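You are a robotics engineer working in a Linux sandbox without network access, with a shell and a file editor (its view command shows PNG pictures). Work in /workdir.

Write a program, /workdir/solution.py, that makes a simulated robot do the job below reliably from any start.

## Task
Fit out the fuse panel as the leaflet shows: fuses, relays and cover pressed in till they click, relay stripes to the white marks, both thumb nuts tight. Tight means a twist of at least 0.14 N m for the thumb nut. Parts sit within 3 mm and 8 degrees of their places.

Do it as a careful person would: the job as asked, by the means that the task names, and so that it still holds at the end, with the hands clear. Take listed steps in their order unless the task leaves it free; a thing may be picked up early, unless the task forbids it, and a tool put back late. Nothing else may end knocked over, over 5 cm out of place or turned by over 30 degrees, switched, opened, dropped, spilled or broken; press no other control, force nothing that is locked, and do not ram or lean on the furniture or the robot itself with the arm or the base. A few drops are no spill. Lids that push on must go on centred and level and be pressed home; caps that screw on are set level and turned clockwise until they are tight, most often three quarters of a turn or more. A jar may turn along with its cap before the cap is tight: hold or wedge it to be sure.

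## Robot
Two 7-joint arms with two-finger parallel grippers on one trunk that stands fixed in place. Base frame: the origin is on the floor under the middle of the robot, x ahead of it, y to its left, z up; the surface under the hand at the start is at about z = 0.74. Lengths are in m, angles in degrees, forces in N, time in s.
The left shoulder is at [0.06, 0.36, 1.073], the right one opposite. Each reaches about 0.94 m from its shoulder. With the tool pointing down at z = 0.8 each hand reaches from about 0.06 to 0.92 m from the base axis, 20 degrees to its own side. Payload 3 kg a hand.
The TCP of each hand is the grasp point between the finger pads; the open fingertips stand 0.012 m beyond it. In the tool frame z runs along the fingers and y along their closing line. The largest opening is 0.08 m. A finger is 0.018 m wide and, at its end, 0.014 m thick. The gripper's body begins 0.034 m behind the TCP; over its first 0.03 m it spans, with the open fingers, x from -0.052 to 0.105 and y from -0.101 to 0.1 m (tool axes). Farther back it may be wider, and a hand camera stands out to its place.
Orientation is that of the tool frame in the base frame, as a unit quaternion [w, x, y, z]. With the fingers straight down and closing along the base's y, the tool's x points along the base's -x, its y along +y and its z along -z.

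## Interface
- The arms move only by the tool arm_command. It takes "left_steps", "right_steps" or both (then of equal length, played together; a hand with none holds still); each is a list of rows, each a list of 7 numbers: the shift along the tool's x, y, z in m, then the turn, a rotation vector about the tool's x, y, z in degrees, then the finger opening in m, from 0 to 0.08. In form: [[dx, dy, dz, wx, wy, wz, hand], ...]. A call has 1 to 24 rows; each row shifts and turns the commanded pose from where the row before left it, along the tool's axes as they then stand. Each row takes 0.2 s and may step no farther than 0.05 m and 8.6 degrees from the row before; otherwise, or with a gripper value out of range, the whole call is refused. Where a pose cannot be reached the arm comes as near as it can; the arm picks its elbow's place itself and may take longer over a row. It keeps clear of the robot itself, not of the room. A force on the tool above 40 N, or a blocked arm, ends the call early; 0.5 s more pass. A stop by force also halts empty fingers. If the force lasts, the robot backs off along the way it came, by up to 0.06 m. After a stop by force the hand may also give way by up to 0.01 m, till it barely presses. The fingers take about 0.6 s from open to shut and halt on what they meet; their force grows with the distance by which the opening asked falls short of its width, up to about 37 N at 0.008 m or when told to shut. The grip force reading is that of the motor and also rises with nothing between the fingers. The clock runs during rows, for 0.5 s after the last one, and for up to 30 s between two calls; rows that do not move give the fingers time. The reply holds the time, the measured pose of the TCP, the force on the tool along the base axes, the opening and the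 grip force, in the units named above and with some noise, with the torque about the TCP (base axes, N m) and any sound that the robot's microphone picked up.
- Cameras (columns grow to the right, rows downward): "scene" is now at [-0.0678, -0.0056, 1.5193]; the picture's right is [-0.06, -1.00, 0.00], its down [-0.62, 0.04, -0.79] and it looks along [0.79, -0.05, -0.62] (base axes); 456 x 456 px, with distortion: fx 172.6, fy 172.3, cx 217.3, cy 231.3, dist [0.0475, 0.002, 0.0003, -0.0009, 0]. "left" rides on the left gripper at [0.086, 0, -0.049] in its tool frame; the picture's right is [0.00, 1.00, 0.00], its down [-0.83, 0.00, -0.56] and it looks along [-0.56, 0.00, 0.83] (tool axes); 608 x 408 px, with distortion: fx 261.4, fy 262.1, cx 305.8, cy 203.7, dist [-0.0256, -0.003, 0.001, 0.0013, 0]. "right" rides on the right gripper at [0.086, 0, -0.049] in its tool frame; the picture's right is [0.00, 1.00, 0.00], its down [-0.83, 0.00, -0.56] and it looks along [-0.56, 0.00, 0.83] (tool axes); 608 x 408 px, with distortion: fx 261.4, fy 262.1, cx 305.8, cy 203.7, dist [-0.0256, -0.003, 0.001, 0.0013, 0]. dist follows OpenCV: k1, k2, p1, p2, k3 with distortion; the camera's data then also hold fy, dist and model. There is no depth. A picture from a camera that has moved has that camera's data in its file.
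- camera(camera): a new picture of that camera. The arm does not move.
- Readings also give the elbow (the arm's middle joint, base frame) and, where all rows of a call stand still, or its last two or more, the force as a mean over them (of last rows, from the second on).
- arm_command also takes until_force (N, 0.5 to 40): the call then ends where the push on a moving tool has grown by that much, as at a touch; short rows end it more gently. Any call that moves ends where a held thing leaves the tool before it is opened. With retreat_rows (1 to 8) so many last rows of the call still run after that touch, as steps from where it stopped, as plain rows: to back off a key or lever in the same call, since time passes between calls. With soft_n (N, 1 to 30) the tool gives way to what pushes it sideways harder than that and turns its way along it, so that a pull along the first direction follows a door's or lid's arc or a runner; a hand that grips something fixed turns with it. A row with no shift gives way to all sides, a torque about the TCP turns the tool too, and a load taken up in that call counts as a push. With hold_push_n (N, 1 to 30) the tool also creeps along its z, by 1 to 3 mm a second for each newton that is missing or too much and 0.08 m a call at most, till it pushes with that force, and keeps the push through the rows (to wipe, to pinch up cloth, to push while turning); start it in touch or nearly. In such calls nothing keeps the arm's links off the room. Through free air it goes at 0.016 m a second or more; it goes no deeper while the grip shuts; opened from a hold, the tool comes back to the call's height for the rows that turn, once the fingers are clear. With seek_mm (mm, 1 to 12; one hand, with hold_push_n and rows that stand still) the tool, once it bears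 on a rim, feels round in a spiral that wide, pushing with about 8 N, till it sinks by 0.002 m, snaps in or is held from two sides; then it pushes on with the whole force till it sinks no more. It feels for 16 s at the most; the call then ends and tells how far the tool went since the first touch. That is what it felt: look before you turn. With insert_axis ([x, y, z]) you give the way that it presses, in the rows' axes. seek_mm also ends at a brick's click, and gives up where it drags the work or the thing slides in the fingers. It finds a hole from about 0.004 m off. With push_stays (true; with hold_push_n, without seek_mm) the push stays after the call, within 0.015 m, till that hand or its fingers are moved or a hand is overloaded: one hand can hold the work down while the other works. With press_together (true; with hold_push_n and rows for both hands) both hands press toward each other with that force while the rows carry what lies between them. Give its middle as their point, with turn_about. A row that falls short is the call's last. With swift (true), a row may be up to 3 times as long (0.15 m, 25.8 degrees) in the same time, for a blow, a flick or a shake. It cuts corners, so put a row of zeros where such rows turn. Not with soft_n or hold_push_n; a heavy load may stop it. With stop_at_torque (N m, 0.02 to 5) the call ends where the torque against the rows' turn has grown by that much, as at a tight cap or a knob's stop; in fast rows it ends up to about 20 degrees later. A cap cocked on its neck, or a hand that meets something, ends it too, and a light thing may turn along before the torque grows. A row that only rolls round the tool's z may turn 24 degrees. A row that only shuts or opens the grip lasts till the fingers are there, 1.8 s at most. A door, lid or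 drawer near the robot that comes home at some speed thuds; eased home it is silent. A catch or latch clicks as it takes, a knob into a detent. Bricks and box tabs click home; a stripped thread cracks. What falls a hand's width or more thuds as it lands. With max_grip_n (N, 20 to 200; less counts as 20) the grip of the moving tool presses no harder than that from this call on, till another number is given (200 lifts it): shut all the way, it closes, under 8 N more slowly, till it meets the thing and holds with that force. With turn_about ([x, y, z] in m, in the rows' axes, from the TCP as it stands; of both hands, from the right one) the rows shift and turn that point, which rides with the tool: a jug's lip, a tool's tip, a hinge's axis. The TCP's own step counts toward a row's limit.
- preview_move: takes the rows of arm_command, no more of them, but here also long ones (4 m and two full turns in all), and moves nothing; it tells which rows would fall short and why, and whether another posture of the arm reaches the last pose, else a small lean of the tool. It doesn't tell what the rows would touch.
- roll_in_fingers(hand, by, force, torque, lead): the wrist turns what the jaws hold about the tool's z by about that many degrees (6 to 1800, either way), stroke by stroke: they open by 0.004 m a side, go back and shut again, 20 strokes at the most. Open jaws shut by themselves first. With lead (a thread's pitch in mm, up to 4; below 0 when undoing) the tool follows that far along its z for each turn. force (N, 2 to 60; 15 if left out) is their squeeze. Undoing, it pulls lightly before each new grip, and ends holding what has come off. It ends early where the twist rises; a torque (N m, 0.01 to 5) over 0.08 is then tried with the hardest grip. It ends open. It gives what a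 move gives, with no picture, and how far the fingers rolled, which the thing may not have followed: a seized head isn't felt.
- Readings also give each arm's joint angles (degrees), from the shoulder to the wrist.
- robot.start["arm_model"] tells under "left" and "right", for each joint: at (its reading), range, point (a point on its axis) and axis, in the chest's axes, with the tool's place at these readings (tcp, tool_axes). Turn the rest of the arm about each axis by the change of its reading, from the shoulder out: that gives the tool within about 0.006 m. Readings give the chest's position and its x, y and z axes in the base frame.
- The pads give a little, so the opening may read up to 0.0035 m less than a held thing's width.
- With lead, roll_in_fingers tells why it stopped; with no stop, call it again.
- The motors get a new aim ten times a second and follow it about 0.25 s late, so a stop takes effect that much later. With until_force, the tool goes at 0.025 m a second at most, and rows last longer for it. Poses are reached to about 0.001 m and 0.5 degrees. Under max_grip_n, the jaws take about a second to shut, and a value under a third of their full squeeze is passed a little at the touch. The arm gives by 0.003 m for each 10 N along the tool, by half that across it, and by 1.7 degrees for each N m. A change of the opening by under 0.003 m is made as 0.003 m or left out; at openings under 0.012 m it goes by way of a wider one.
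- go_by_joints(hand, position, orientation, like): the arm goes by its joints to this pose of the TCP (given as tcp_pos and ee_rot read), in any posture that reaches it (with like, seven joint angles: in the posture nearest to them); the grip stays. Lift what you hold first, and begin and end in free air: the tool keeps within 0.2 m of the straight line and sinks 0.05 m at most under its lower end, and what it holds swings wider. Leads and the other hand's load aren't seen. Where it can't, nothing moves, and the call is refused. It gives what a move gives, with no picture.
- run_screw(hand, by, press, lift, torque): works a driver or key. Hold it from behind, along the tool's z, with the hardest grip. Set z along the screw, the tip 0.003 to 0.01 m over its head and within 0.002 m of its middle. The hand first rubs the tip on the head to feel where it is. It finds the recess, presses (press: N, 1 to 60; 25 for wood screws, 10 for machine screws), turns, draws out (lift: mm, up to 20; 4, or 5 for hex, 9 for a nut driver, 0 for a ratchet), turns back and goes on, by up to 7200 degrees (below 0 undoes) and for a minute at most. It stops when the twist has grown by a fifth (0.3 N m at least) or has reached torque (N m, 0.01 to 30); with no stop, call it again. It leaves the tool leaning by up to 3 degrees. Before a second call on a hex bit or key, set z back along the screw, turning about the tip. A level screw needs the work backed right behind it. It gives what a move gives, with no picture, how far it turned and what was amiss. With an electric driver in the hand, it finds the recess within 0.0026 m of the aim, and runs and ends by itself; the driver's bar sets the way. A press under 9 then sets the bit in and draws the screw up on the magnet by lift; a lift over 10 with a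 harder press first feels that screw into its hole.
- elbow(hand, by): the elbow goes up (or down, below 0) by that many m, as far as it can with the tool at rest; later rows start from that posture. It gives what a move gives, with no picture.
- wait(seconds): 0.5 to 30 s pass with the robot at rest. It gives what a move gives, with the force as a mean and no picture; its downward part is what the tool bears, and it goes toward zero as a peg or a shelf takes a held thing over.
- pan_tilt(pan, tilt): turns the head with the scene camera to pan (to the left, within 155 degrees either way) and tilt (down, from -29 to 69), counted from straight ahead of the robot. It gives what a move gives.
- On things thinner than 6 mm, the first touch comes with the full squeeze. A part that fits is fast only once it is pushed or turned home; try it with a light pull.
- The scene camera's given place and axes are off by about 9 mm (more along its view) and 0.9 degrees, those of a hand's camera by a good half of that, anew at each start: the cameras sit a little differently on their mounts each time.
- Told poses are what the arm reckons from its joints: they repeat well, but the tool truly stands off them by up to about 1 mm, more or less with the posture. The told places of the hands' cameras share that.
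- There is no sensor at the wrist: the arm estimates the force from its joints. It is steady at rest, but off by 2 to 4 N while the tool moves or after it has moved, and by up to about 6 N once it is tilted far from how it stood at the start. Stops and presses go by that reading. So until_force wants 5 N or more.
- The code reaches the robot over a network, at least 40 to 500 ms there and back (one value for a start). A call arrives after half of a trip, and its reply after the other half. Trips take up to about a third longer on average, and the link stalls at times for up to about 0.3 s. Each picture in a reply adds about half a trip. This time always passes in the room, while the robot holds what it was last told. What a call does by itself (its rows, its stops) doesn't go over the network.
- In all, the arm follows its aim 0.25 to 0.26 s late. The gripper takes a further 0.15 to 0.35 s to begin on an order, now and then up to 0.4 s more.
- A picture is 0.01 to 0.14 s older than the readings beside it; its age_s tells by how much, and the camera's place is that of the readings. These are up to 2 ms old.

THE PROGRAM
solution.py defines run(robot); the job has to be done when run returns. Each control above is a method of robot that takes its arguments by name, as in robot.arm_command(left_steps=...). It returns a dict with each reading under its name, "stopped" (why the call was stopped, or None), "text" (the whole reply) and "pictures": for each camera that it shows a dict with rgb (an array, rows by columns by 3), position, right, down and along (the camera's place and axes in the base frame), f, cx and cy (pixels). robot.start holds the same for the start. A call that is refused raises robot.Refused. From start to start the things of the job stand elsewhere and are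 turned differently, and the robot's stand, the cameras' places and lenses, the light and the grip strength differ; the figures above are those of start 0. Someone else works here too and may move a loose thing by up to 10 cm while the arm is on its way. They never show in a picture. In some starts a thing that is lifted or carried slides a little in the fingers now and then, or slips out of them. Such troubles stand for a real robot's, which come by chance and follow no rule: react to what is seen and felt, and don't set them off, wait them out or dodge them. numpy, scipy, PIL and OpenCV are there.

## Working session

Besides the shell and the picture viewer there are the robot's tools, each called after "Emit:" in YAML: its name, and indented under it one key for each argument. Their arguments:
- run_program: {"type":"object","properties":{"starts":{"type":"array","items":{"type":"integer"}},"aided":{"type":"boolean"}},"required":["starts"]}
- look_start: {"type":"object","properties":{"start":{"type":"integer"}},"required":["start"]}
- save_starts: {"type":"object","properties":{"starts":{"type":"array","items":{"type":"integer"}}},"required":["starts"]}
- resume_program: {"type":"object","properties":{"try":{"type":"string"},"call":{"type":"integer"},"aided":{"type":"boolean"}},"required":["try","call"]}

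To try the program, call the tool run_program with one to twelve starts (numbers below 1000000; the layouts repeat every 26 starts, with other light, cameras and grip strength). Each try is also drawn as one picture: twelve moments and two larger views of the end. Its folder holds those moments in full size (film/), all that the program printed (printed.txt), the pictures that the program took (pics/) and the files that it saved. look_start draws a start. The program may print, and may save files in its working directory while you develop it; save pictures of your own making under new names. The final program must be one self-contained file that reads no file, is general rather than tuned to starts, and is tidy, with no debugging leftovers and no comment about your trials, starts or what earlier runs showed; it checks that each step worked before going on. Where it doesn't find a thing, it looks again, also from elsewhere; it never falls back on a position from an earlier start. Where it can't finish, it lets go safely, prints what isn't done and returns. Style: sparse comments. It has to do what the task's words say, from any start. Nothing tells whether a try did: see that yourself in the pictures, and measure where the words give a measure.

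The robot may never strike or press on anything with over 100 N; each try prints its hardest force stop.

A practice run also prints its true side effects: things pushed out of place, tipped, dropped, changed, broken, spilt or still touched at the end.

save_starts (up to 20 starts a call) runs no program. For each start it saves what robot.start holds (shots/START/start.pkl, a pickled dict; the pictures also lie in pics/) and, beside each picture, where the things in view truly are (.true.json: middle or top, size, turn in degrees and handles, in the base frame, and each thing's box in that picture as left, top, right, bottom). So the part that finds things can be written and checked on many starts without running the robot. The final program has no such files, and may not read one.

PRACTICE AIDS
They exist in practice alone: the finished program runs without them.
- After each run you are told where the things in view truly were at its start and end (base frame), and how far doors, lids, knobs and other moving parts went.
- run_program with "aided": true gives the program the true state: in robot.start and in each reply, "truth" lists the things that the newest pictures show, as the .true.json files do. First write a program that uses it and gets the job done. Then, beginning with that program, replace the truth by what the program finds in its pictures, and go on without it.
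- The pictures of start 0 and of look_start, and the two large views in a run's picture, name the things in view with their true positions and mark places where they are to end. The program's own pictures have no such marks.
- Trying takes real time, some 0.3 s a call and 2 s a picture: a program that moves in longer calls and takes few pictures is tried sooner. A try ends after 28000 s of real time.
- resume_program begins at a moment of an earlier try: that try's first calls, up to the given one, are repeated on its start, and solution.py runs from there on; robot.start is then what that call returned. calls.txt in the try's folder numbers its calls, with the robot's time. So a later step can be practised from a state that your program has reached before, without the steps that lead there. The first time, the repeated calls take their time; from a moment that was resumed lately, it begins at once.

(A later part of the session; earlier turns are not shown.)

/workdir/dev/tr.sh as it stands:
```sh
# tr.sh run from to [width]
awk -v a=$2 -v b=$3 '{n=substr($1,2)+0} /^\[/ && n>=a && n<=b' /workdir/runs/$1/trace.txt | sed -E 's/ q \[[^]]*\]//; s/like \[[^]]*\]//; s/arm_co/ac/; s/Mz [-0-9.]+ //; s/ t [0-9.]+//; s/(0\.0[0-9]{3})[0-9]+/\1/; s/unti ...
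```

View /workdir/tmp/o.png

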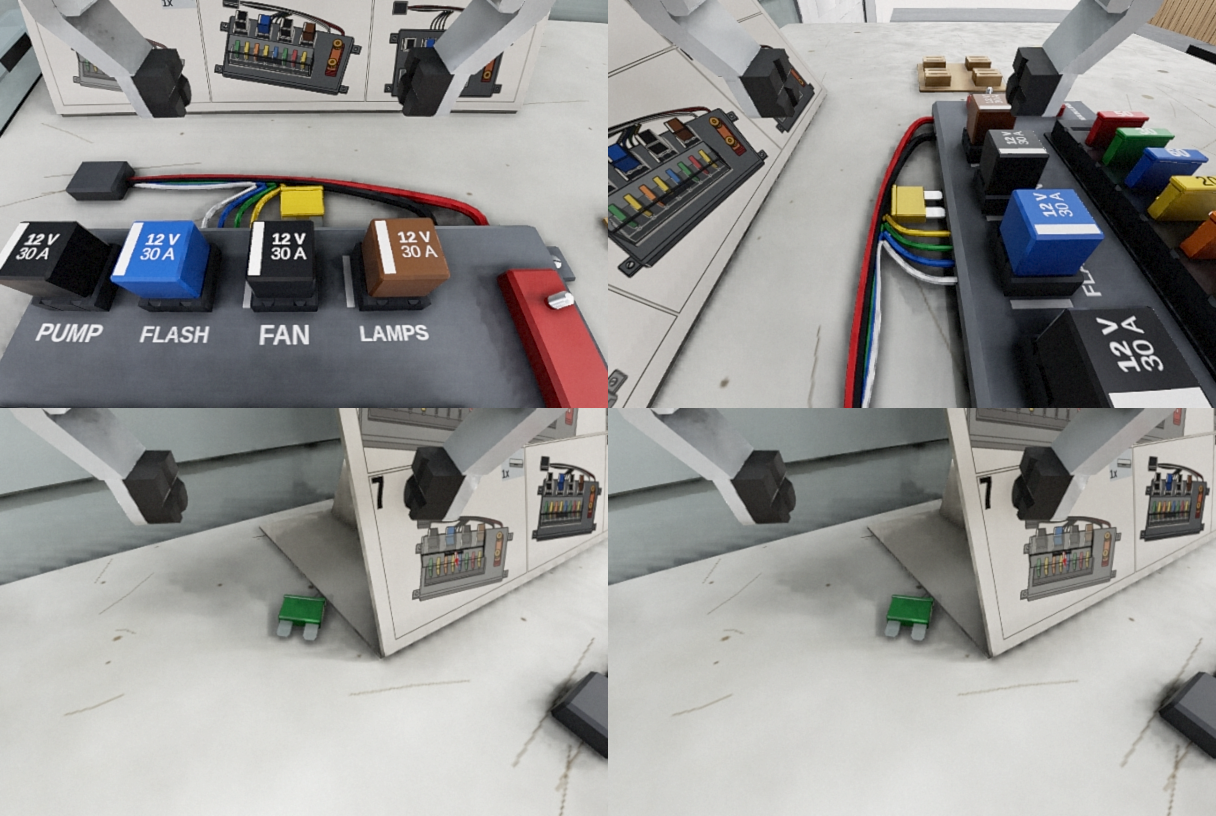

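```bash
cd /workdir/dev; sh tr.sh 024_start9 787 826 200; grep -h -A12 ">> drag" ../runs/02[0-4]_*/trace.txt | grep -E "drag" | cut -c1-200; grep -c ">> drag" ../runs/02[0-4]_*/trace.txt | grep -v ":0"
```

```text
[787] picture 126 left
[787] << inspect = <green fuse m1.12 [883.8, 288.4, 744.3] z[0.21, 0.98, -0.0] x[-0.0, -0.0, -1.0] w0.0>
[787] grasp G(s-0.2 left T([880.3, 296.5, 757.6] yaw-56 tilt22) open54 <green fuse m0.00 [-3.0, -2.3, 15.6] z[0.64, 0.73, -0.23] x[0.38, -0.04, 0.93] w40.3>)
[787] >> pick <green fuse m1.12 [883.8, 288.4, 744.3] z[0.21, 0.98, -0.0] x[-0.0, -0.0, -1.0] w0.0> G(s-0.2 left T([880.3, 296.5, 757.6] yaw-56 tilt22) open54 <green fuse m0.00 [-3.0, -2.3, 15.6] z[0.
[788] ac l 2 0.08 [0.8719, 0.3069, 0.8795] F [-1.8, -0.4, 0.8] w 0.0801 
[789] go_by_ l 0 [0.8695, 0.3099, 0.8802] F [-1.1, 1.7, 2.8] w 0.0801 
[790] ac l 3 0.08 {'uf': 15} [0.8695, 0.3095, 0.7991] F [-1.4, 2.5, 1.3] w 0.0801 
[791] ac l 1 0.0543 [0.8694, 0.3096, 0.7988] F [-1.4, 2.7, 1.4] w 0.0539 
[792] ac l 1 0.0543 [0.8694, 0.3096, 0.7989] F [-1.3, 2.6, 1.6] w 0.0539 
[793] picture 127 left
[793] << follow <green fuse m1.12 [883.8, 288.4, 744.3] z[0.21, 0.98, -0.0] x[-0.0, -0.0, -1.0] w0.0> = <green fuse m0.85 [883.3, 289.8, 744.2] z[0.18, 0.98, -0.01] x[-0.01, -0.01, -1.0] w0.0>
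[794] ac l 1 0.0543 {'uf': 15} [0.8731, 0.3047, 0.7811] F [-1.6, 1.2, 1.9] w 0.0539 
[795] ac l 7 0.0543 {'uf': 8} [0.8804, 0.2978, 0.7579] F [-0.6, 1.6, 2.9] w 0.0539 
[796] ac l 1 0.0543 [0.8793, 0.2976, 0.7575] F [-0.4, 1.2, 1.7] w 0.0539 
[797] ac l 1 0.0 {'max_grip_n': 20} [0.8801, 0.299, 0.7612] F [-1.3, 2.1, 6.3] w 0.0 
[798] ac l 1 0.0543 [0.8806, 0.2992, 0.7611] F [-1.5, -1.0, 0.5] w 0.0542 
[799] ac l 2 0.0543 [0.8675, 0.3096, 0.7949] F [-0.2, 1.1, -0.6] w 0.0542 
[799] !! SETBACK in pick <green fuse m1.12 [883.8, 288.4, 744.3] z[0.21, 0.98, -0.0] x[-0.0, -0.0, -1.0] w0.0> G(s-0.2 left T([880.3, 296.5, 757.6] yaw-56 tilt22) open54 <green fuse m0.00 [-3.0, -2.3,
[799] >> stand_down 
[800] go_by_ l 0 [0.4203, 0.42, 1.0199] F [0.6, 0.5, 0.0] w 0.0542 
[800] >> fit green fuse 6
[800] >> inspect <green fuse m0.00 [883.8, 288.4, 744.3] z[0.21, 0.98, -0.0] x[-0.0, -0.0, -1.0] w0.0>
[801] go_by_ l 0 [0.8394, 0.3677, 0.8906] F [-1.7, 1.0, 1.2] w 0.0542 
[802] ac l 1 0.08 [0.8393, 0.3678, 0.8907] F [-1.9, 0.9, 1.6] w 0.0801 
[803] ac l 1 0.08 [0.8393, 0.3678, 0.8908] F [-1.7, 0.8, 1.5] w 0.0801 
[804] picture 128 left
[805] go_by_ l 0 [0.8325, 0.2592, 0.9068] F [-0.1, -0.4, 1.5] w 0.0801 
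[806] ac l 1 0.08 [0.8326, 0.2599, 0.907] F [0.0, 1.0, 1.0] w 0.0801 
[807] picture 129 left
[808] go_by_ l 0 [0.855, 0.2893, 0.8397] F [-1.0, 0.5, 2.1] w 0.0801 
[809] ac l 1 0.08 [0.8549, 0.2892, 0.8396] F [-1.1, 0.3, 1.9] w 0.0801 
[810] picture 130 left
[811] go_by_ l 0 [0.8753, 0.3209, 0.8393] F [-1.5, -1.1, 0.8] w 0.0801 
[812] ac l 1 0.08 [0.8753, 0.3209, 0.8394] F [-1.6, -0.6, 0.9] w 0.0801 
[813] picture 131 left
[813] << inspect = <green fuse m1.22 [892.0, 288.2, 744.4] z[0.13, 0.99, -0.0] x[0.0, -0.0, -1.0] w0.0>
[813] grasp G(s-1.6 left T([886.6, 298.1, 757.2] yaw127 tilt44) open61 <green fuse m0.00 [-0.8, 1.3, 16.9] z[-0.52, -0.69, -0.51] x[-0.69, -0.01, 0.72] w46.7>)
[813] >> pick <green fuse m1.22 [892.0, 288.2, 744.4] z[0.13, 0.99, -0.0] x[0.0, -0.0, -1.0] w0.0> G(s-1.6 left T([886.6, 298.1, 757.2] yaw127 tilt44) open61 <green fuse m0.00 [-0.8, 1.3, 16.9] z[-0.5
[814] go_by_ l 0 [0.8686, 0.3237, 0.8799] F [-0.3, 1.1, 1.1] w 0.0801 
[815] ac l 4 0.08 {'uf': 15} [0.8686, 0.3227, 0.7903] F [0.4, 1.5, 1.7] w 0.0801 
[816] ac l 1 0.0607 [0.8685, 0.3232, 0.7899] F [0.1, 2.1, 2.2] w 0.0612 
[817] ac l 1 0.0607 [0.8685, 0.3232, 0.7899] F [0.1, 1.9, 2.4] w 0.0612 
[818] picture 132 left
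[818] << follow <green fuse m1.22 [892.0, 288.2, 744.4] z[0.13, 0.99, -0.0] x[0.0, -0.0, -1.0] w0.0> = <green fuse m1.12 [892.6, 288.3, 744.4] z[0.13, 0.99, -0.0] x[-0.0, -0.0, -1.0] w0.0>
[819] ac l 1 0.0607 {'uf': 15} [0.8777, 0.3113, 0.7752] F [-0.5, -0.2, 0.5] w 0.0612 
[820] ac l 7 0.0607 {'uf': 8} [0.8873, 0.2983, 0.7576] F [-1.7, 0.8, 1.3] w 0.0612 
[821] ac l 1 0.0607 [0.8873, 0.2984, 0.7563] F [-0.2, 1.5, 1.5] w 0.0612 
[822] ac l 1 0.0 {'max_grip_n': 20} [0.8874, 0.2985, 0.7568] F [0.4, 1.0, 1.4] w 0.0003 
[823] ac l 1 0.0607 [0.8874, 0.2985, 0.7568] F [0.4, 1.0, 1.4] w 0.0605 
[824] ac l 2 0.0607 [0.8684, 0.3233, 0.7893] F [-0.5, 0.3, 1.6] w 0.0605 
[824] !! SETBACK in pick <green fuse m1.22 [892.0, 288.2, 744.4] z[0.13, 0.99, -0.0] x[0.0, -0.0, -1.0] w0.0> G(s-1.6 left T([886.6, 298.1, 757.2] yaw127 tilt44) open61 <green fuse m0.00 [-0.8, 1.3, 1
[824] >> stand_down 
[825] go_by_ l 0 [0.4204, 0.4194, 1.0205] F [-0.3, 1.1, 0.8] w 0.0605 
[825] >> fit green fuse 6
[825] >> inspect <green fuse m0.00 [892.0, 288.2, 744.4] z[0.13, 0.99, -0.0] x[0.0, -0.0, -1.0] w0.0>
[826] go_by_ l 0 [0.8474, 0.3672, 0.8909] F [-0.1, -1.2, 0.6] w 0.0605 
[65] >> drag <yellow fuse m0.95 [807.4, 79.3, 744.1] z[-0.1, -0.99, -0.0] x[0.0, 0.0, -1.0] w0.0> [0.0, 25.0, 0.0] left T([807.4, 79.3, 760.0] yaw15 tilt0)
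[79] >> drag <green fuse m0.94 [809.8, 10.8, 747.4] z[0.17, 0.94, 0.3] x[0.05, 0.3, -0.95] w0.0> [-0.0, -45.0, 0.0] right T([819.7, 12.3, 766.4] yaw105 tilt15)
[132] >> drag <green fuse m1.01 [810.2, -4.8, 743.9] z[0.23, 0.97, -0.0] x[-0.0, -0.0, -1.0] w0.0> [-9.06, -33.81, 0.0] right T([815.8, -4.8, 761.8] yaw180 tilt15)
[201] >> drag <yellow fuse m1.18 [807.4, 103.2, 744.1] z[-0.09, -1.0, -0.0] x[0.0, 0.0, -1.0] w0.0> [-3.88, 14.49, 0.0] left T([807.4, 92.7, 763.3] yaw-0 tilt15)
[269] >> drag <green fuse m1.08 [808.0, -32.0, 744.5] z[0.31, 0.95, 0.0] x[0.0, 0.0, -1.0] w0.0> [-3.88, -14.49, 0.0] right T([818.5, -32.0, 763.7] yaw90 tilt15)
[313] >> drag <green fuse m0.79 [808.9, -27.9, 744.2] z[0.31, 0.95, -0.0] x[-0.0, -0.0, -1.0] w0.0> [-3.88, -14.49, 0.0] right T([819.3, -27.9, 763.3] yaw90 tilt15)
[353] >> drag <green fuse m0.82 [806.5, -31.3, 744.3] z[0.31, 0.95, 0.0] x[-0.0, 0.0, -1.0] w0.0> [-0.0, -15.0, 0.0] right T([816.9, -31.3, 763.5] yaw90 tilt15)
[368] >> drag <green fuse m0.81 [806.4, -31.3, 744.3] z[0.32, 0.95, 0.0] x[-0.0, 0.0, -1.0] w0.0> [-0.0, -15.0, 0.0] right T([816.8, -31.3, 763.5] yaw90 tilt15)
[406] >> drag <green fuse m1.00 [808.2, -32.2, 744.5] z[0.32, 0.95, 0.0] x[0.0, 0.0, -1.0] w0.0> [-3.88, -14.49, 0.0] right T([818.6, -32.2, 763.7] yaw90 tilt15)
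[428] >> drag <green fuse m1.01 [808.2, -32.3, 744.5] z[0.33, 0.94, 0.0] x[0.0, 0.0, -1.0] w0.0> [-3.88, -14.49, 0.0] right T([818.6, -32.3, 763.7] yaw90 tilt15)
[451] >> drag <green fuse m0.96 [808.2, -32.3, 744.6] z[0.34, 0.94, 0.0] x[0.0, 0.0, -1.0] w0.0> [-3.88, -14.49, 0.0] right T([818.6, -32.3, 763.8] yaw90 tilt15)
[474] >> drag <green fuse m1.01 [808.3, -32.0, 744.7] z[0.33, 0.94, 0.06] x[0.02, 0.06, -1.0] w0.0> [0.0, 15.0, 0.0] right T([818.6, -32.2, 763.8] yaw90 tilt15)
[85] >> drag <yellow fuse m0.73 [761.6, 63.1, 749.6] z[-0.31, -0.94, -0.14] x[0.14, 0.1, -0.99] w0.0> [15.0, 0.0, 0.0] left T([761.0, 52.2, 768.7] yaw-0 tilt15)
[120] >> drag <green fuse m0.79 [756.7, 106.2, 744.5] z[-0.14, 0.99, 0.0] x[-0.0, 0.0, -1.0] w0.0> [0.0, 15.0, 0.0] left T([756.7, 106.2, 760.5] yaw-0 tilt0)
[171] >> drag <yellow fuse m0.97 [762.2, 61.9, 749.1] z[-0.31, -0.93, 0.2] x[-0.12, -0.17, -0.98] w0.0> [12.99, -7.5, 0.0] left T([766.7, 66.5, 766.8] yaw-135 tilt15)
[185] >> drag <yellow fuse m1.08 [763.4, 61.1, 748.1] z[-0.27, -0.94, 0.23] x[-0.1, -0.21, -0.97] w0.0> [25.0, 0.0, 0.0] left T([763.8, 51.5, 767.2] yaw-0 tilt15)
[199] >> drag <yellow fuse m1.03 [762.7, 61.2, 749.1] z[-0.26, -0.95, 0.19] x[-0.09, -0.17, -0.98] w0.0> [0.0, 45.0, 0.0] left T([760.4, 51.8, 768.2] yaw-15 tilt15)
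[213] >> drag <yellow fuse m1.02 [762.5, 98.2, 744.3] z[-0.26, -0.97, -0.0] x[-0.0, 0.0, -1.0] w0.0> [-3.88, 14.49, 0.0] left T([762.5, 98.2, 760.3] yaw15 tilt0)
[49] >> drag <yellow fuse m0.95 [807.3, 79.5, 744.2] z[-0.11, -0.99, -0.0] x[0.0, 0.0, -1.0] w0.0> [0.0, 15.0, 0.0] left T([807.3, 79.5, 760.2] yaw-0 tilt0)
[1048] >> drag <yellow fuse m1.25 [764.7, -2.8, 748.7] z[-0.91, -0.33, -0.25] x[0.28, -0.03, -0.96] w0.0> [-3.88, 14.49, 0.0] left T([760.9, -12.8, 767.7] yaw165 tilt15)
[1070] >> drag <yellow fuse m1.23 [764.7, -2.5, 748.6] z[-0.91, -0.31, -0.29] x[0.3, -0.0, -0.95] w0.0> [14.49, -3.88, 0.0] right T([760.8, 7.6, 767.5] yaw-165 tilt15)
../runs/020_start12/trace.txt:12
../runs/020_start2/trace.txt:6
../runs/022_start12/trace.txt:1
../runs/024_start7/trace.txt:2
```

```bash
cd /workdir/dev; cat ed.py; cat data.py | head -40; cat idn.py; sed -n 1,400p ../src/d_view.py
```

```text
A,B,C,D,E,F,G=['/workdir/src/'+f for f in('a_head.py','b_arm.py','c_shapes.py','d_view.py','e_find.py','f_plan.py','g_job.py')]
def sub(p,a,b):
    s=open(p).read(); assert s.count(a)==1,(p,s.count(a),a); open(p,'w').write(s.replace(a,b))
def between(p,a,b,new):
    s=open(p).read(); i=s.index(a); j=s.index(b,i+1); open(p,'w').write(s[:i]+new+s[j:])
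import pickle,glob,sys,numpy as np,cv2,time
sys.path.insert(0,'/workdir/dev')
from truth import truth
np.set_printoptions(suppress=True,precision=2,linewidth=200)
def calls(run): return pickle.load(open(f'/workdir/runs/{run}/calls.pkl','rb'))
def start(run): return pickle.load(open(f'/workdir/runs/{run}/start.pkl','rb'))
def pic(run,n): return pickle.load(open(f'/workdir/runs/{run}/p{n:03d}.pkl','rb'))
def alltruth(run):
    th={}
    for c in calls(run):
        for t in c.get('truth',[]): th[(t['name'],tuple(t['centre']))]=t
    return [th[k] for k in sorted(th)]
def source(*parts): return ''.join(open(f).read() for f in sorted(glob.glob('/workdir/src/*.py')) if not parts or f.split('/')[-1][0] in parts)
"""idn.py family runs...: redo the logged close inspections with the current code; errors vs truth"""
from dry import *
import os
fam=sys.argv[1]; out=[]; bad=[]
for run in map(os.path.basename,sys.argv[2:]):
    if not os.path.exists(f'/workdir/runs/{run}/calls.pkl'): continue
    S,V=load(run); cs=calls(run); idx={c['n']:i for i,c in enumerate(cs) if 'n' in c}
    I=[v for v in V if v[0]=='inspect' and KINDS[v[4]].family==fam]
    for a,c in zip(I[::2],I[1::2]):
        k=KINDS[a[4]]; t=true_at(cs,idx[c[1]],a[4],spot(a[5]))
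        if not t or length(spot(a[5])-t['centre'])>.02: continue
        b=bench_of(run,max([0]+[i for i,s in enumerate(S) if s['call']<=idx[a[1]]]))[0]
        prior=a[7] if apart(a[7],a[5])[0]<.025 else a[5]
        p=b.identify([view(run,x[1],S) for x in(a,c)],k,prior); e=length(middle(k,p.pose)-t['centre'])*1e3; tl=degrees_from(-p.pose[2,2])
        out.append((e,abs(tl-t['tilt']),p.merit,a[6]))
        if e>3.2 or abs(tl-t['tilt'])>15 or p.merit<.6: bad.append(f"{run[1:3]}/{run[9:]}#{a[1]} e{e:.1f} tilt{tl:.0f}/{t['tilt']} m{p.merit:.2f}({a[6]:.2f})")
o=np.array(out); print(len(o),'median',np.median(o,0),'p10',np.percentile(o[:,2:],10,axis=0)); print('; '.join(bad))

# ---------------------------------------------------------------- pictures

def placement(picture):
    axes = frame(np.transpose([picture['right'], picture['down'], picture['along']]))
    return shift(picture['position']) @ spin(rotation_vector(axes))


def ramp(value, start, end):
    return np.clip((value - start) / (end - start), 0, 1)


class Camera:
    def __init__(self, picture, tool):
        self.told = inverse(tool) @ placement(picture)
        self.mount = self.told
        self.tint = np.ones(3, np.float32)

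    def balance(self, views):
        whites = np.array([view.white() for view in views if view.camera is self]).reshape(-1, 3)
        if len(whites):
            self.tint = np.median(whites / whites.mean(1, keepdims=True), 0).astype(np.float32)


class View:
    """One picture of a hand camera, with the place it was taken from."""

    def __init__(self, picture, camera, opening):
        self.camera, self.opening = camera, opening
        self.tool = placement(picture) @ inverse(camera.told)
        self.rgb = picture['rgb'].astype(np.float32) / 255
        self.focal = np.array([picture['f'], picture.get('fy', picture['f'])])
        self.centre = np.array([picture['cx'], picture['cy']])
        self.dist = picture.get('dist', np.zeros(5))
        self.fingers = finger_boxes(opening).at(self.tool)
        self.maps = {}

    @property
    def pose(self):
        return self.tool @ self.camera.mount

    def project(self, points, pose=None):
        local = carry(inverse(self.pose if pose is None else pose), points)
        depth = np.maximum(local[..., 2], 1e-4)
        x, y = local[..., 0] / depth, local[..., 1] / depth
        k1, k2, p1, p2, k3 = self.dist
        r2 = np.minimum(x * x + y * y, 3)
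        gain = 1 + r2 * (k1 + r2 * (k2 + r2 * k3)) + 2 * (p1 * y + p2 * x)
        return np.stack([x * gain + p2 * r2, y * gain + p1 * r2], -1) * self.focal + self.centre

    def sample(self, image, points):
        pixels = self.project(points).astype(np.float32)
        count = pixels.size // 2
        padded = np.zeros((count // 512 + 1, 512, 2), np.float32)
        padded.ravel()[:2 * count] = pixels.ravel()
        values = cv2.remap(image, padded, None, cv2.INTER_LINEAR, borderMode=cv2.BORDER_REPLICATE)
        return values.reshape(-1, *image.shape[2:])[:count].reshape(pixels.shape[:-1] + image.shape[2:])

    def frames(self, points, margin=3):
        pixels = self.project(points)
        return ((pixels > margin) & (pixels < np.array(self.rgb.shape[1::-1]) - 1 - margin)).all(-1)

    def sees(self, points, screens=Boxes()):
        flat = np.reshape(points, (-1, 3))
        clear, screens = self.frames(flat), screens + self.fingers
        for batch in np.array_split(np.flatnonzero(clear), 1 + len(flat) // 8000):
            clear[batch] = ~screens.hide(flat[batch], spot(self.pose)).any(0)
        return clear.reshape(np.shape(points)[:-1])

    def grain(self, point):
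        """Size of a pixel at that point."""
        return length(point - spot(self.pose)) / self.focal[0]

    def white(self):
        """Colour of the bright, grey part of the picture, which is the table."""
        pixels = self.rgb[::4, ::4].reshape(-1, 3)
        level = pixels.min(1)
        low, high = np.percentile(level, [55, 85])
        return np.median(pixels[(level >= low) & (level <= high)], 0)

    def hsv(self):
        balanced = cv2.GaussianBlur(self.rgb, (0, 0), 0.7) / self.camera.tint
        return cv2.cvtColor(balanced / (self.white() / self.camera.tint).mean(), cv2.COLOR_RGB2HSV)

    def paint_map(self, name):
        if name not in self.maps:
            hue, saturation, value = cv2.split(self.hsv())
            middle, spread, saturations, values = PAINTS[name]
            match = ramp(np.abs((hue - middle + 180) % 360 - 180), spread + 8, spread)
            for channel, (a, b, c, d) in ((saturation, saturations), (value, values)):
                match = match * ramp(channel, a, b) * ramp(channel, d, c)
            self.maps[name] = np.maximum(np.uint8(255 * match), self.paint_map(ALSO[name]) if name in ALSO else 0)
        return self.maps[name]

    def paint(self, name, points):
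        """How well the picture fits that paint at the points, from 0 to 1."""
        return self.sample(self.paint_map(name), points) / 255


# Hue and its spread; then saturation and brightness, each as: none, full, full, none.
PAINTS = {
    'black': (0, 180, (-1, 0, 2, 3), (-1, 0, 0.22, 0.42)),
    'glossy black': (0, 180, (-1, 0, 0.3, 0.5), (-1, 0, 0.38, 0.55)),
    'white': (0, 180, (-1, 0, 0.15, 0.35), (0.3, 0.55, 3, 4)),
    'glass': (198, 12, (0.04, 0.08, 0.22, 0.32), (0.3, 0.5, 3, 4)),
    'red': (358, 6, (0.22, 0.45, 2, 3), (0.12, 0.25, 3, 4)),
    'orange': (23, 5, (0.35, 0.6, 2, 3), (0.35, 0.7, 3, 4)),
    'shaded orange': (13, 7, (0.5, 0.7, 2, 3), (0.03, 0.08, 0.7, 0.9)),
    'yellow': (51, 5, (0.25, 0.5, 2, 3), (0.2, 0.45, 3, 4)),
    'shaded yellow': (43, 5, (0.55, 0.75, 2, 3), (0.04, 0.12, 0.7, 0.9)),
    'green': (135, 15, (0.12, 0.3, 2, 3), (0.08, 0.18, 3, 4)),
    'blue': (221, 10, (0.3, 0.55, 2, 3), (0.06, 0.16, 3, 4)),
    'brown': (19, 5, (0.2, 0.42, 2, 3), (0.03, 0.08, 0.65, 0.9)),
    'copper': (22, 6, (0.3, 0.55, 2, 3), (0.15, 0.3, 3, 4)),
    'brass': (40, 6, (0.45, 0.68, 2, 3), (0.08, 0.2, 3, 4)),
    'glint': (52, 10, (0.15, 0.28, 0.6, 0.75), (0.95, 1.1, 3, 4)),
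    'blade': (36, 7, (0.25, 0.5, 2, 3), (0.08, 0.25, 3, 4)),
    'wood': (33, 9, (0.15, 0.3, 2, 3), (0.1, 0.25, 3, 4)),
}
ALSO = {'shaded orange': 'orange', 'shaded yellow': 'yellow', 'glossy black': 'black', 'brass': 'glint',
        'blade': 'glint'}


class Overhead:
    """Maps of paints on level planes over the table, agreed between several views."""

    def __init__(self, views, table, screens=Boxes(), cell=0.003, centre=(0.65, 0.0), half=(0.38, 0.63)):
        self.views, self.table, self.screens, self.cell = views, table, screens, cell
        self.xs, self.ys = centre[0] + span(half[0], cell), centre[1] + span(half[1], cell)
        self.weights, self.gaps = functools.cache(self.weights), functools.cache(self.gaps)

    def points(self, height):
        return grid(self.xs, self.ys, [self.table + height]).reshape(len(self.xs), -1, 3)

    def weights(self, height):
        points = self.points(height)
        return [np.float32(np.maximum(unit(spot(view.pose) - points)[..., 2] - 0.45, 0))
                * cv2.erode(np.uint8(view.sees(points, self.screens)), np.ones((5, 5))) for view in self.views]

    def gaps(self, height, boxes):
        return np.float32([boxes.clearance(row) for row in self.points(height)])

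    def heat(self, paint, height):
        points, weights = self.points(height), self.weights(round(height, 2))
        total = np.zeros(points.shape[:2], np.float32)
        for view, weight in zip(self.views, weights):
            total[weight > 0] += weight[weight > 0] * view.paint(paint, points[weight > 0])
        return total / (sum(weights) + 0.03)

    def locate(self, pieces, height, yaws, taken=Boxes(), rim=0.012):
        """Level pose at which the pieces best cover their paints, clear of the given boxes; how well."""
        allowed = self.gaps(max(height, 2 * MM), taken) > 0
        heats = [allowed * self.heat(piece.paint, height + piece.centre[2] + piece.half[2]) for piece in pieces]
        steps = span(max(length(np.abs(p.centre[:2]) + p.half[:2]) for p in pieces) + 2 * rim, self.cell)
        best = -np.inf, None
        for yaw in yaws:
            local, response = carry(turn(Z, -yaw), grid(steps, steps, [0])), 0
            for piece, heat in zip(pieces, heats):
                excess = (np.abs(local - piece.centre) - piece.half)[:, :2].max(1).reshape(len(steps), -1)
                inside, around = excess < 0, (excess > 0) & (excess < rim)
                kernel = inside / inside.sum() - around / around.sum()
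                response += cv2.filter2D(heat, -1, kernel, borderType=cv2.BORDER_CONSTANT) / len(pieces)
            i, j = np.unravel_index(response.argmax(), response.shape)
            if response[i, j] > best[0]:
                best = response[i, j], shift([self.xs[i], self.ys[j], self.table + height]) @ turn(Z, yaw)
        return best[::-1]

    def blobs(self, paint, height, taken):
        """Places clear of the boxes where a patch of the paint stands out, the clearest first."""
        heat = self.heat(paint, height) * (self.gaps(height, taken) > (height > 0.02) * 0.006)
        inner, outer = (cv2.GaussianBlur(heat, (0, 0), size / self.cell) for size in (0.006, 0.02))
        response = inner - outer
        peaks = (response == cv2.dilate(response, np.ones((7, 7)))) & (response > 0.1)
        return self.points(height)[peaks][np.argsort(-response[peaks])]


def find_edges(view, shape, poses, reach, screens):
    """Along each contour normal: the offset to the likeliest edge and how strong that is."""
    k, e, points, normals = shape.outline(poses, spot(view.pose))
    shown = view.sees(points + 0.8 * MM * normals, screens)
    k, e, points, normals = k[shown], e[shown], points[shown], normals[shown]
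    step = max(0.5 * view.grain(spot(poses[0])), reach / 12)
    offsets = span(max(reach, 2 * step) + 2 * step, step)
    line = points[:, None] + offsets[:, None] * normals[:, None]
    colours = view.sample(view.rgb, line)
    level = 0.15 + 0.5 * (colours[:, 2:] + colours[:, :-2]).max(-1) / 2
    strength = length(colours[:, 2:] - colours[:, :-2]) / level
    for paint in set(shape.paints) - {''}:
        own = shape.paints[shape.owner[e]] == paint
        match = np.pad(view.paint(paint, line[own]), ((0, 0), (3, 3)), 'edge')
        strength[own] *= 0.25 + 0.75 * ramp(match[:, :-8] - match[:, 8:], 0, 0.5)
    inner = strength[:, 1:-1]
    crest = (inner >= strength[:, :-2]) & (inner >= strength[:, 2:])
    best = (inner * crest * np.exp(-0.5 * (offsets[2:-2] / max(reach, 2 * step)) ** 2)).argmax(1)
    left, top, right = (strength[np.arange(len(best)), best + i] for i in range(3))
    fraction = np.clip(0.5 * (right - left) / np.maximum(2 * top - left - right, 1e-6), -0.5, 0.5)
    top = top * crest.any(1)
    return k, e, points, normals, offsets[best + 2] + fraction * step, top / (top + 0.15)


def align(views, shape, poses, slack, reaches, screens=Boxes(), axes=np.eye(4), floor=None):
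    """Draw the poses' contours onto the pictures' edges. Slack: m and degrees, along the given axes."""
    basis = np.kron(np.eye(2), axes[:3, :3])
    prior = basis @ np.diag(np.r_[slack[:3], np.radians(slack[3:])] ** -2.0) @ basis.T
    first = poses = np.reshape(poses, (-1, 4, 4))
    for reach in reaches:
        drift = np.hstack([spot(poses) - spot(first), rotation_vector(poses @ inverse(first))])
        matrix, pull = np.tile(prior, (len(poses), 1, 1)), -drift @ prior
        for view in views:
            k, e, points, normals, offset, strength = find_edges(view, shape, poses, reach, screens)
            grain = np.hypot(view.grain(spot(poses[0])), 0.4 * MM)
            weight = strength ** 2 * shape.size[e] / (4 * MM) / grain ** 2
            weight /= 1 + (offset / (0.35 * reach + 0.3 * grain)) ** 2
            slope = np.hstack([normals, np.cross(points - spot(poses)[k], normals)])
            share = (k == np.arange(len(poses))[:, None]) * weight
            matrix += (share @ (slope[:, :, None] * slope[:, None]).reshape(-1, 36)).reshape(-1, 6, 6)
            pull += share @ (slope * offset[:, None])
        if floor is not None:
            corners = carry(poses, shape.corners)
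            lowest = corners[np.arange(len(poses)), corners[..., 2].argmin(1)]
            slope = np.hstack([np.tile(Z, (len(poses), 1)), np.cross(lowest - spot(poses), Z)])
            gap = floor - lowest[:, 2]
            weight = np.where(gap > 0, 0.5 * MM, 1.5 * MM - 0.5 * gap)[:, None] ** -2.0
            matrix += weight[..., None] * slope[:, :, None] * slope[:, None]
            pull += weight * slope * gap[:, None]
        step = np.linalg.solve(matrix, pull[..., None])[..., 0]
        poses = frame((spin(step[:, 3:]) @ poses)[:, :3, :3], spot(poses) + step[:, :3])
    return poses


def rate(views, shape, poses, screens=Boxes()):
    """Evidence for each pose from edges and paints; near 1 for a perfect match, below 0 for none."""
    count, (edges, fill) = len(poses), np.zeros((2, len(poses)))
    body = shape.pieces[0].half
    girth, area = 8 * length(body) / 3 ** 0.5 * 1.3, 2 * (body * np.roll(body, 1)).sum()
    for view in views:
        grain = np.hypot(view.grain(spot(poses[0])), 0.6 * MM)
        k, e, points, normals, offset, strength = find_edges(view, shape, poses, 1.5 * grain, screens)
        spill = view.paint(shape.paints[0].removeprefix('glossy '), points + 3 * grain * normals)
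        support = strength / (1 + (offset / grain) ** 2) - 0.3 - 0.5 * spill * (shape.owner[e] == 0)
        edges += np.bincount(k, shape.size[e] * support, count) / girth
        k, f, points, areas = shape.surface(poses, spot(view.pose))
        areas = areas * view.sees(points, screens) / area * np.where(shape.face_owner[f] == 0, 1, 2)
        for paint in set(shape.paints) - {''}:
            own = shape.paints[shape.face_owner[f]] == paint
            fill += np.bincount(k[own], areas[own] * (view.paint(paint, points[own]) - 0.5), count)
    return (edges + fill) / len(views)


# ---------------------------------------------------------------- the panel's lettering

def ink_map(view, panel, xs, ys):
    points = carry(panel, grid(xs, ys, [PLATE_TOP * MM]))
    return view.sample(view.rgb, points).min(-1).reshape(len(xs), len(ys)), points.reshape(len(xs), -1, 3)


def match_lettering(view, panel, cell=0.001):
    """Where the labels seem to lie in this view, when the panel is only roughly known."""
    xs, ys = np.arange(-0.1, 0.12, cell), np.arange(-0.215, 0.145, cell)
    ink, points = ink_map(view, panel, xs, ys)
    ink = cv2.morphologyEx(ink, cv2.MORPH_TOPHAT, np.ones((7, 7))) * view.sees(points)
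    ink = cv2.GaussianBlur(np.minimum(ink, 0.35), (0, 0), 1.5).astype(np.float32)
    margin, best = 32, (-np.inf, None)
    for yaw, scale in itertools.product(span(9, 1.5), (0.97, 1.0, 1.03)):
        centres = carry(turn(Z, yaw), LABEL_SPOTS * [scale, scale, 1])
        template = np.zeros((len(xs) - 2 * margin, len(ys) - 2 * margin), np.float32)
        for centre, half in zip(centres, LABELS[:, 2:]):
            gap = np.maximum(np.abs(xs[margin:-margin, None] - centre[0]) - half[0],
                             np.abs(ys[margin:-margin] - centre[1]) - half[1])
            template += (gap < -0.003) * 2.0 - (gap < 0.001)
        response = cv2.matchTemplate(ink, template, cv2.TM_CCORR)
        peak = np.unravel_index(response.argmax(), response.shape)
        if response[peak] > best[0]:
            best = response[peak], centres + np.r_[np.subtract(peak, margin) * cell, 0]
    return best[1]


def read_labels(view, panel, centres, screens):
    """Indices of the labels in plain sight and the pixels of their centres."""
    found = []
    for i, (centre, half) in enumerate(zip(centres, LABELS[:, 2:])):
        inked = carry(panel, centre + grid([-1, 1], [-1, 0, 1], [1]) * [*half - 0.0015, 0.5 * MM])
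        if not view.sees(inked, screens).all() or unit(spot(view.pose) - inked[0])[2] < 0.45:
            continue
        for _ in range(4):
            xs, ys = centre[0] + span(half[0], 0.3 * MM), centre[1] + span(half[1], 0.3 * MM)
            grey = ink_map(view, panel, xs, ys)[0]
            dark, light = np.percentile(grey, [20, 95])
            ink = np.clip((grey - dark) / (light - dark + 1e-6) - 0.2, 0, 0.7) + 1e-9
            centre = np.array([ink.sum(1) @ xs / ink.sum(), ink.sum(0) @ ys / ink.sum(), centre[2]])
        if light - dark > 0.15 and ink[[0, -1]].mean(1).max() < 0.03 and ink[:, [0, -1]].mean(0).max() < 0.08:
            found.append((i, *view.project(carry(panel, centre))))
    found = np.reshape(found, (-1, 3))
    return found[:, 0].astype(int), found[:, 1:]


def adjust(views, readings, panel, mount_slack):
    """Fit the cameras' mounts and the panel's pose to the labels read in the views."""
    cameras = list(dict.fromkeys(view.camera for view in views))
    slack = np.r_[0.03, 0.03, 0.01, 0.1, np.tile([mount_slack] * 3 + [0.015] * 3, len(cameras)),
                  np.full(3 * len(views), 0.5 * MM)]

    def unpack(scaled):
        place, mounts, sways = np.split(scaled * slack, [4, 4 + 6 * len(cameras)])
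        return (panel @ shift(place[:3]) @ spin(place[3] * Z),
                [c.mount @ shift(m[:3]) @ spin(m[3:]) for c, m in zip(cameras, mounts.reshape(-1, 6))],
                shift(sways.reshape(-1, 3)))

    def misses(scaled):
        pose, mounts, sways = unpack(scaled)
        spots = carry(pose, LABEL_SPOTS)
        errors = np.concatenate([
            view.project(spots[index], sway @ view.tool @ mounts[cameras.index(view.camera)]) - pixels
            for view, (index, pixels), sway in zip(views, readings, sways)]).ravel() / 0.2
        return np.r_[errors / (1 + (errors / 2) ** 2) ** 0.25, scaled]

    result = least_squares(misses, np.zeros(len(slack)), method='lm', max_nfev=12 * len(slack))
    pose, mounts, _ = unpack(result.x)
    for camera, mount in zip(cameras, mounts):
        camera.mount = mount
    return pose, 0.2 * np.median(np.abs(result.fun[:-len(slack)]))


def panel_offset(view, panel, screens):
    """How far the panel seems to stand off its place, which shows the arm's own error at this pose."""
    index, pixels = read_labels(view, panel, LABEL_SPOTS, screens)
    spots = carry(panel, LABEL_SPOTS[index])

    def misses(scaled):
        return np.r_[(view.project(spots + scaled * MM) - pixels).ravel() / 0.4, scaled / [1, 1, 0.7]]

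    return least_squares(misses, np.zeros(3), loss='soft_l1').x * MM


def pad_offset(views):
    """How far the finger pads seem to stand off their place in these views of one camera and opening."""
    still = copy.copy(views[0])
    still.rgb, still.maps = np.median([view.rgb for view in views], 0), {}
    still.tool, still.fingers = np.eye(4), Boxes()
    shape = pads(np.mean([view.opening for view in views]))
    return spot(align([still], shape, np.eye(4), [0.01] * 3 + [0.001] * 3, np.array([3, 2, 1.5, 1, 1]) * MM)[0])


def calibrate(views, panel):
    """Set the cameras' mounts by the panel's lettering and the finger pads; the panel's exact pose."""
    near = [view for view in views
            if view.sees(carry(panel, LABEL_SPOTS)).sum() >= 6 and view.grain(spot(panel)) < 1.45 * MM]
    readings = [read_labels(view, panel, match_lettering(view, panel), Boxes()) for view in near]
    if sum(len(index) for index, _ in readings) < 20:
        raise Setback("the panel's lettering could not be read")
    panel, _ = adjust(near, readings, panel, 0.008)
    for mount_slack in (0.008, 1e-4):
        readings = [read_labels(view, panel, LABEL_SPOTS, PANEL.boxes.at(panel)) for view in near]
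        panel, miss = adjust(near, readings, panel, mount_slack)
        for camera in {view.camera for view in near if mount_slack > MM}:
            camera.mount = shift(-pad_offset([view for view in views if view.camera is camera])) @ camera.mount
    if miss > 0.15 or len({view.camera for view, (index, _) in zip(near, readings) if len(index) >= 10}) < 2:
        for view in views:
            view.camera.mount = view.camera.told
        raise Setback('the cameras could not be calibrated')
    return panel
```

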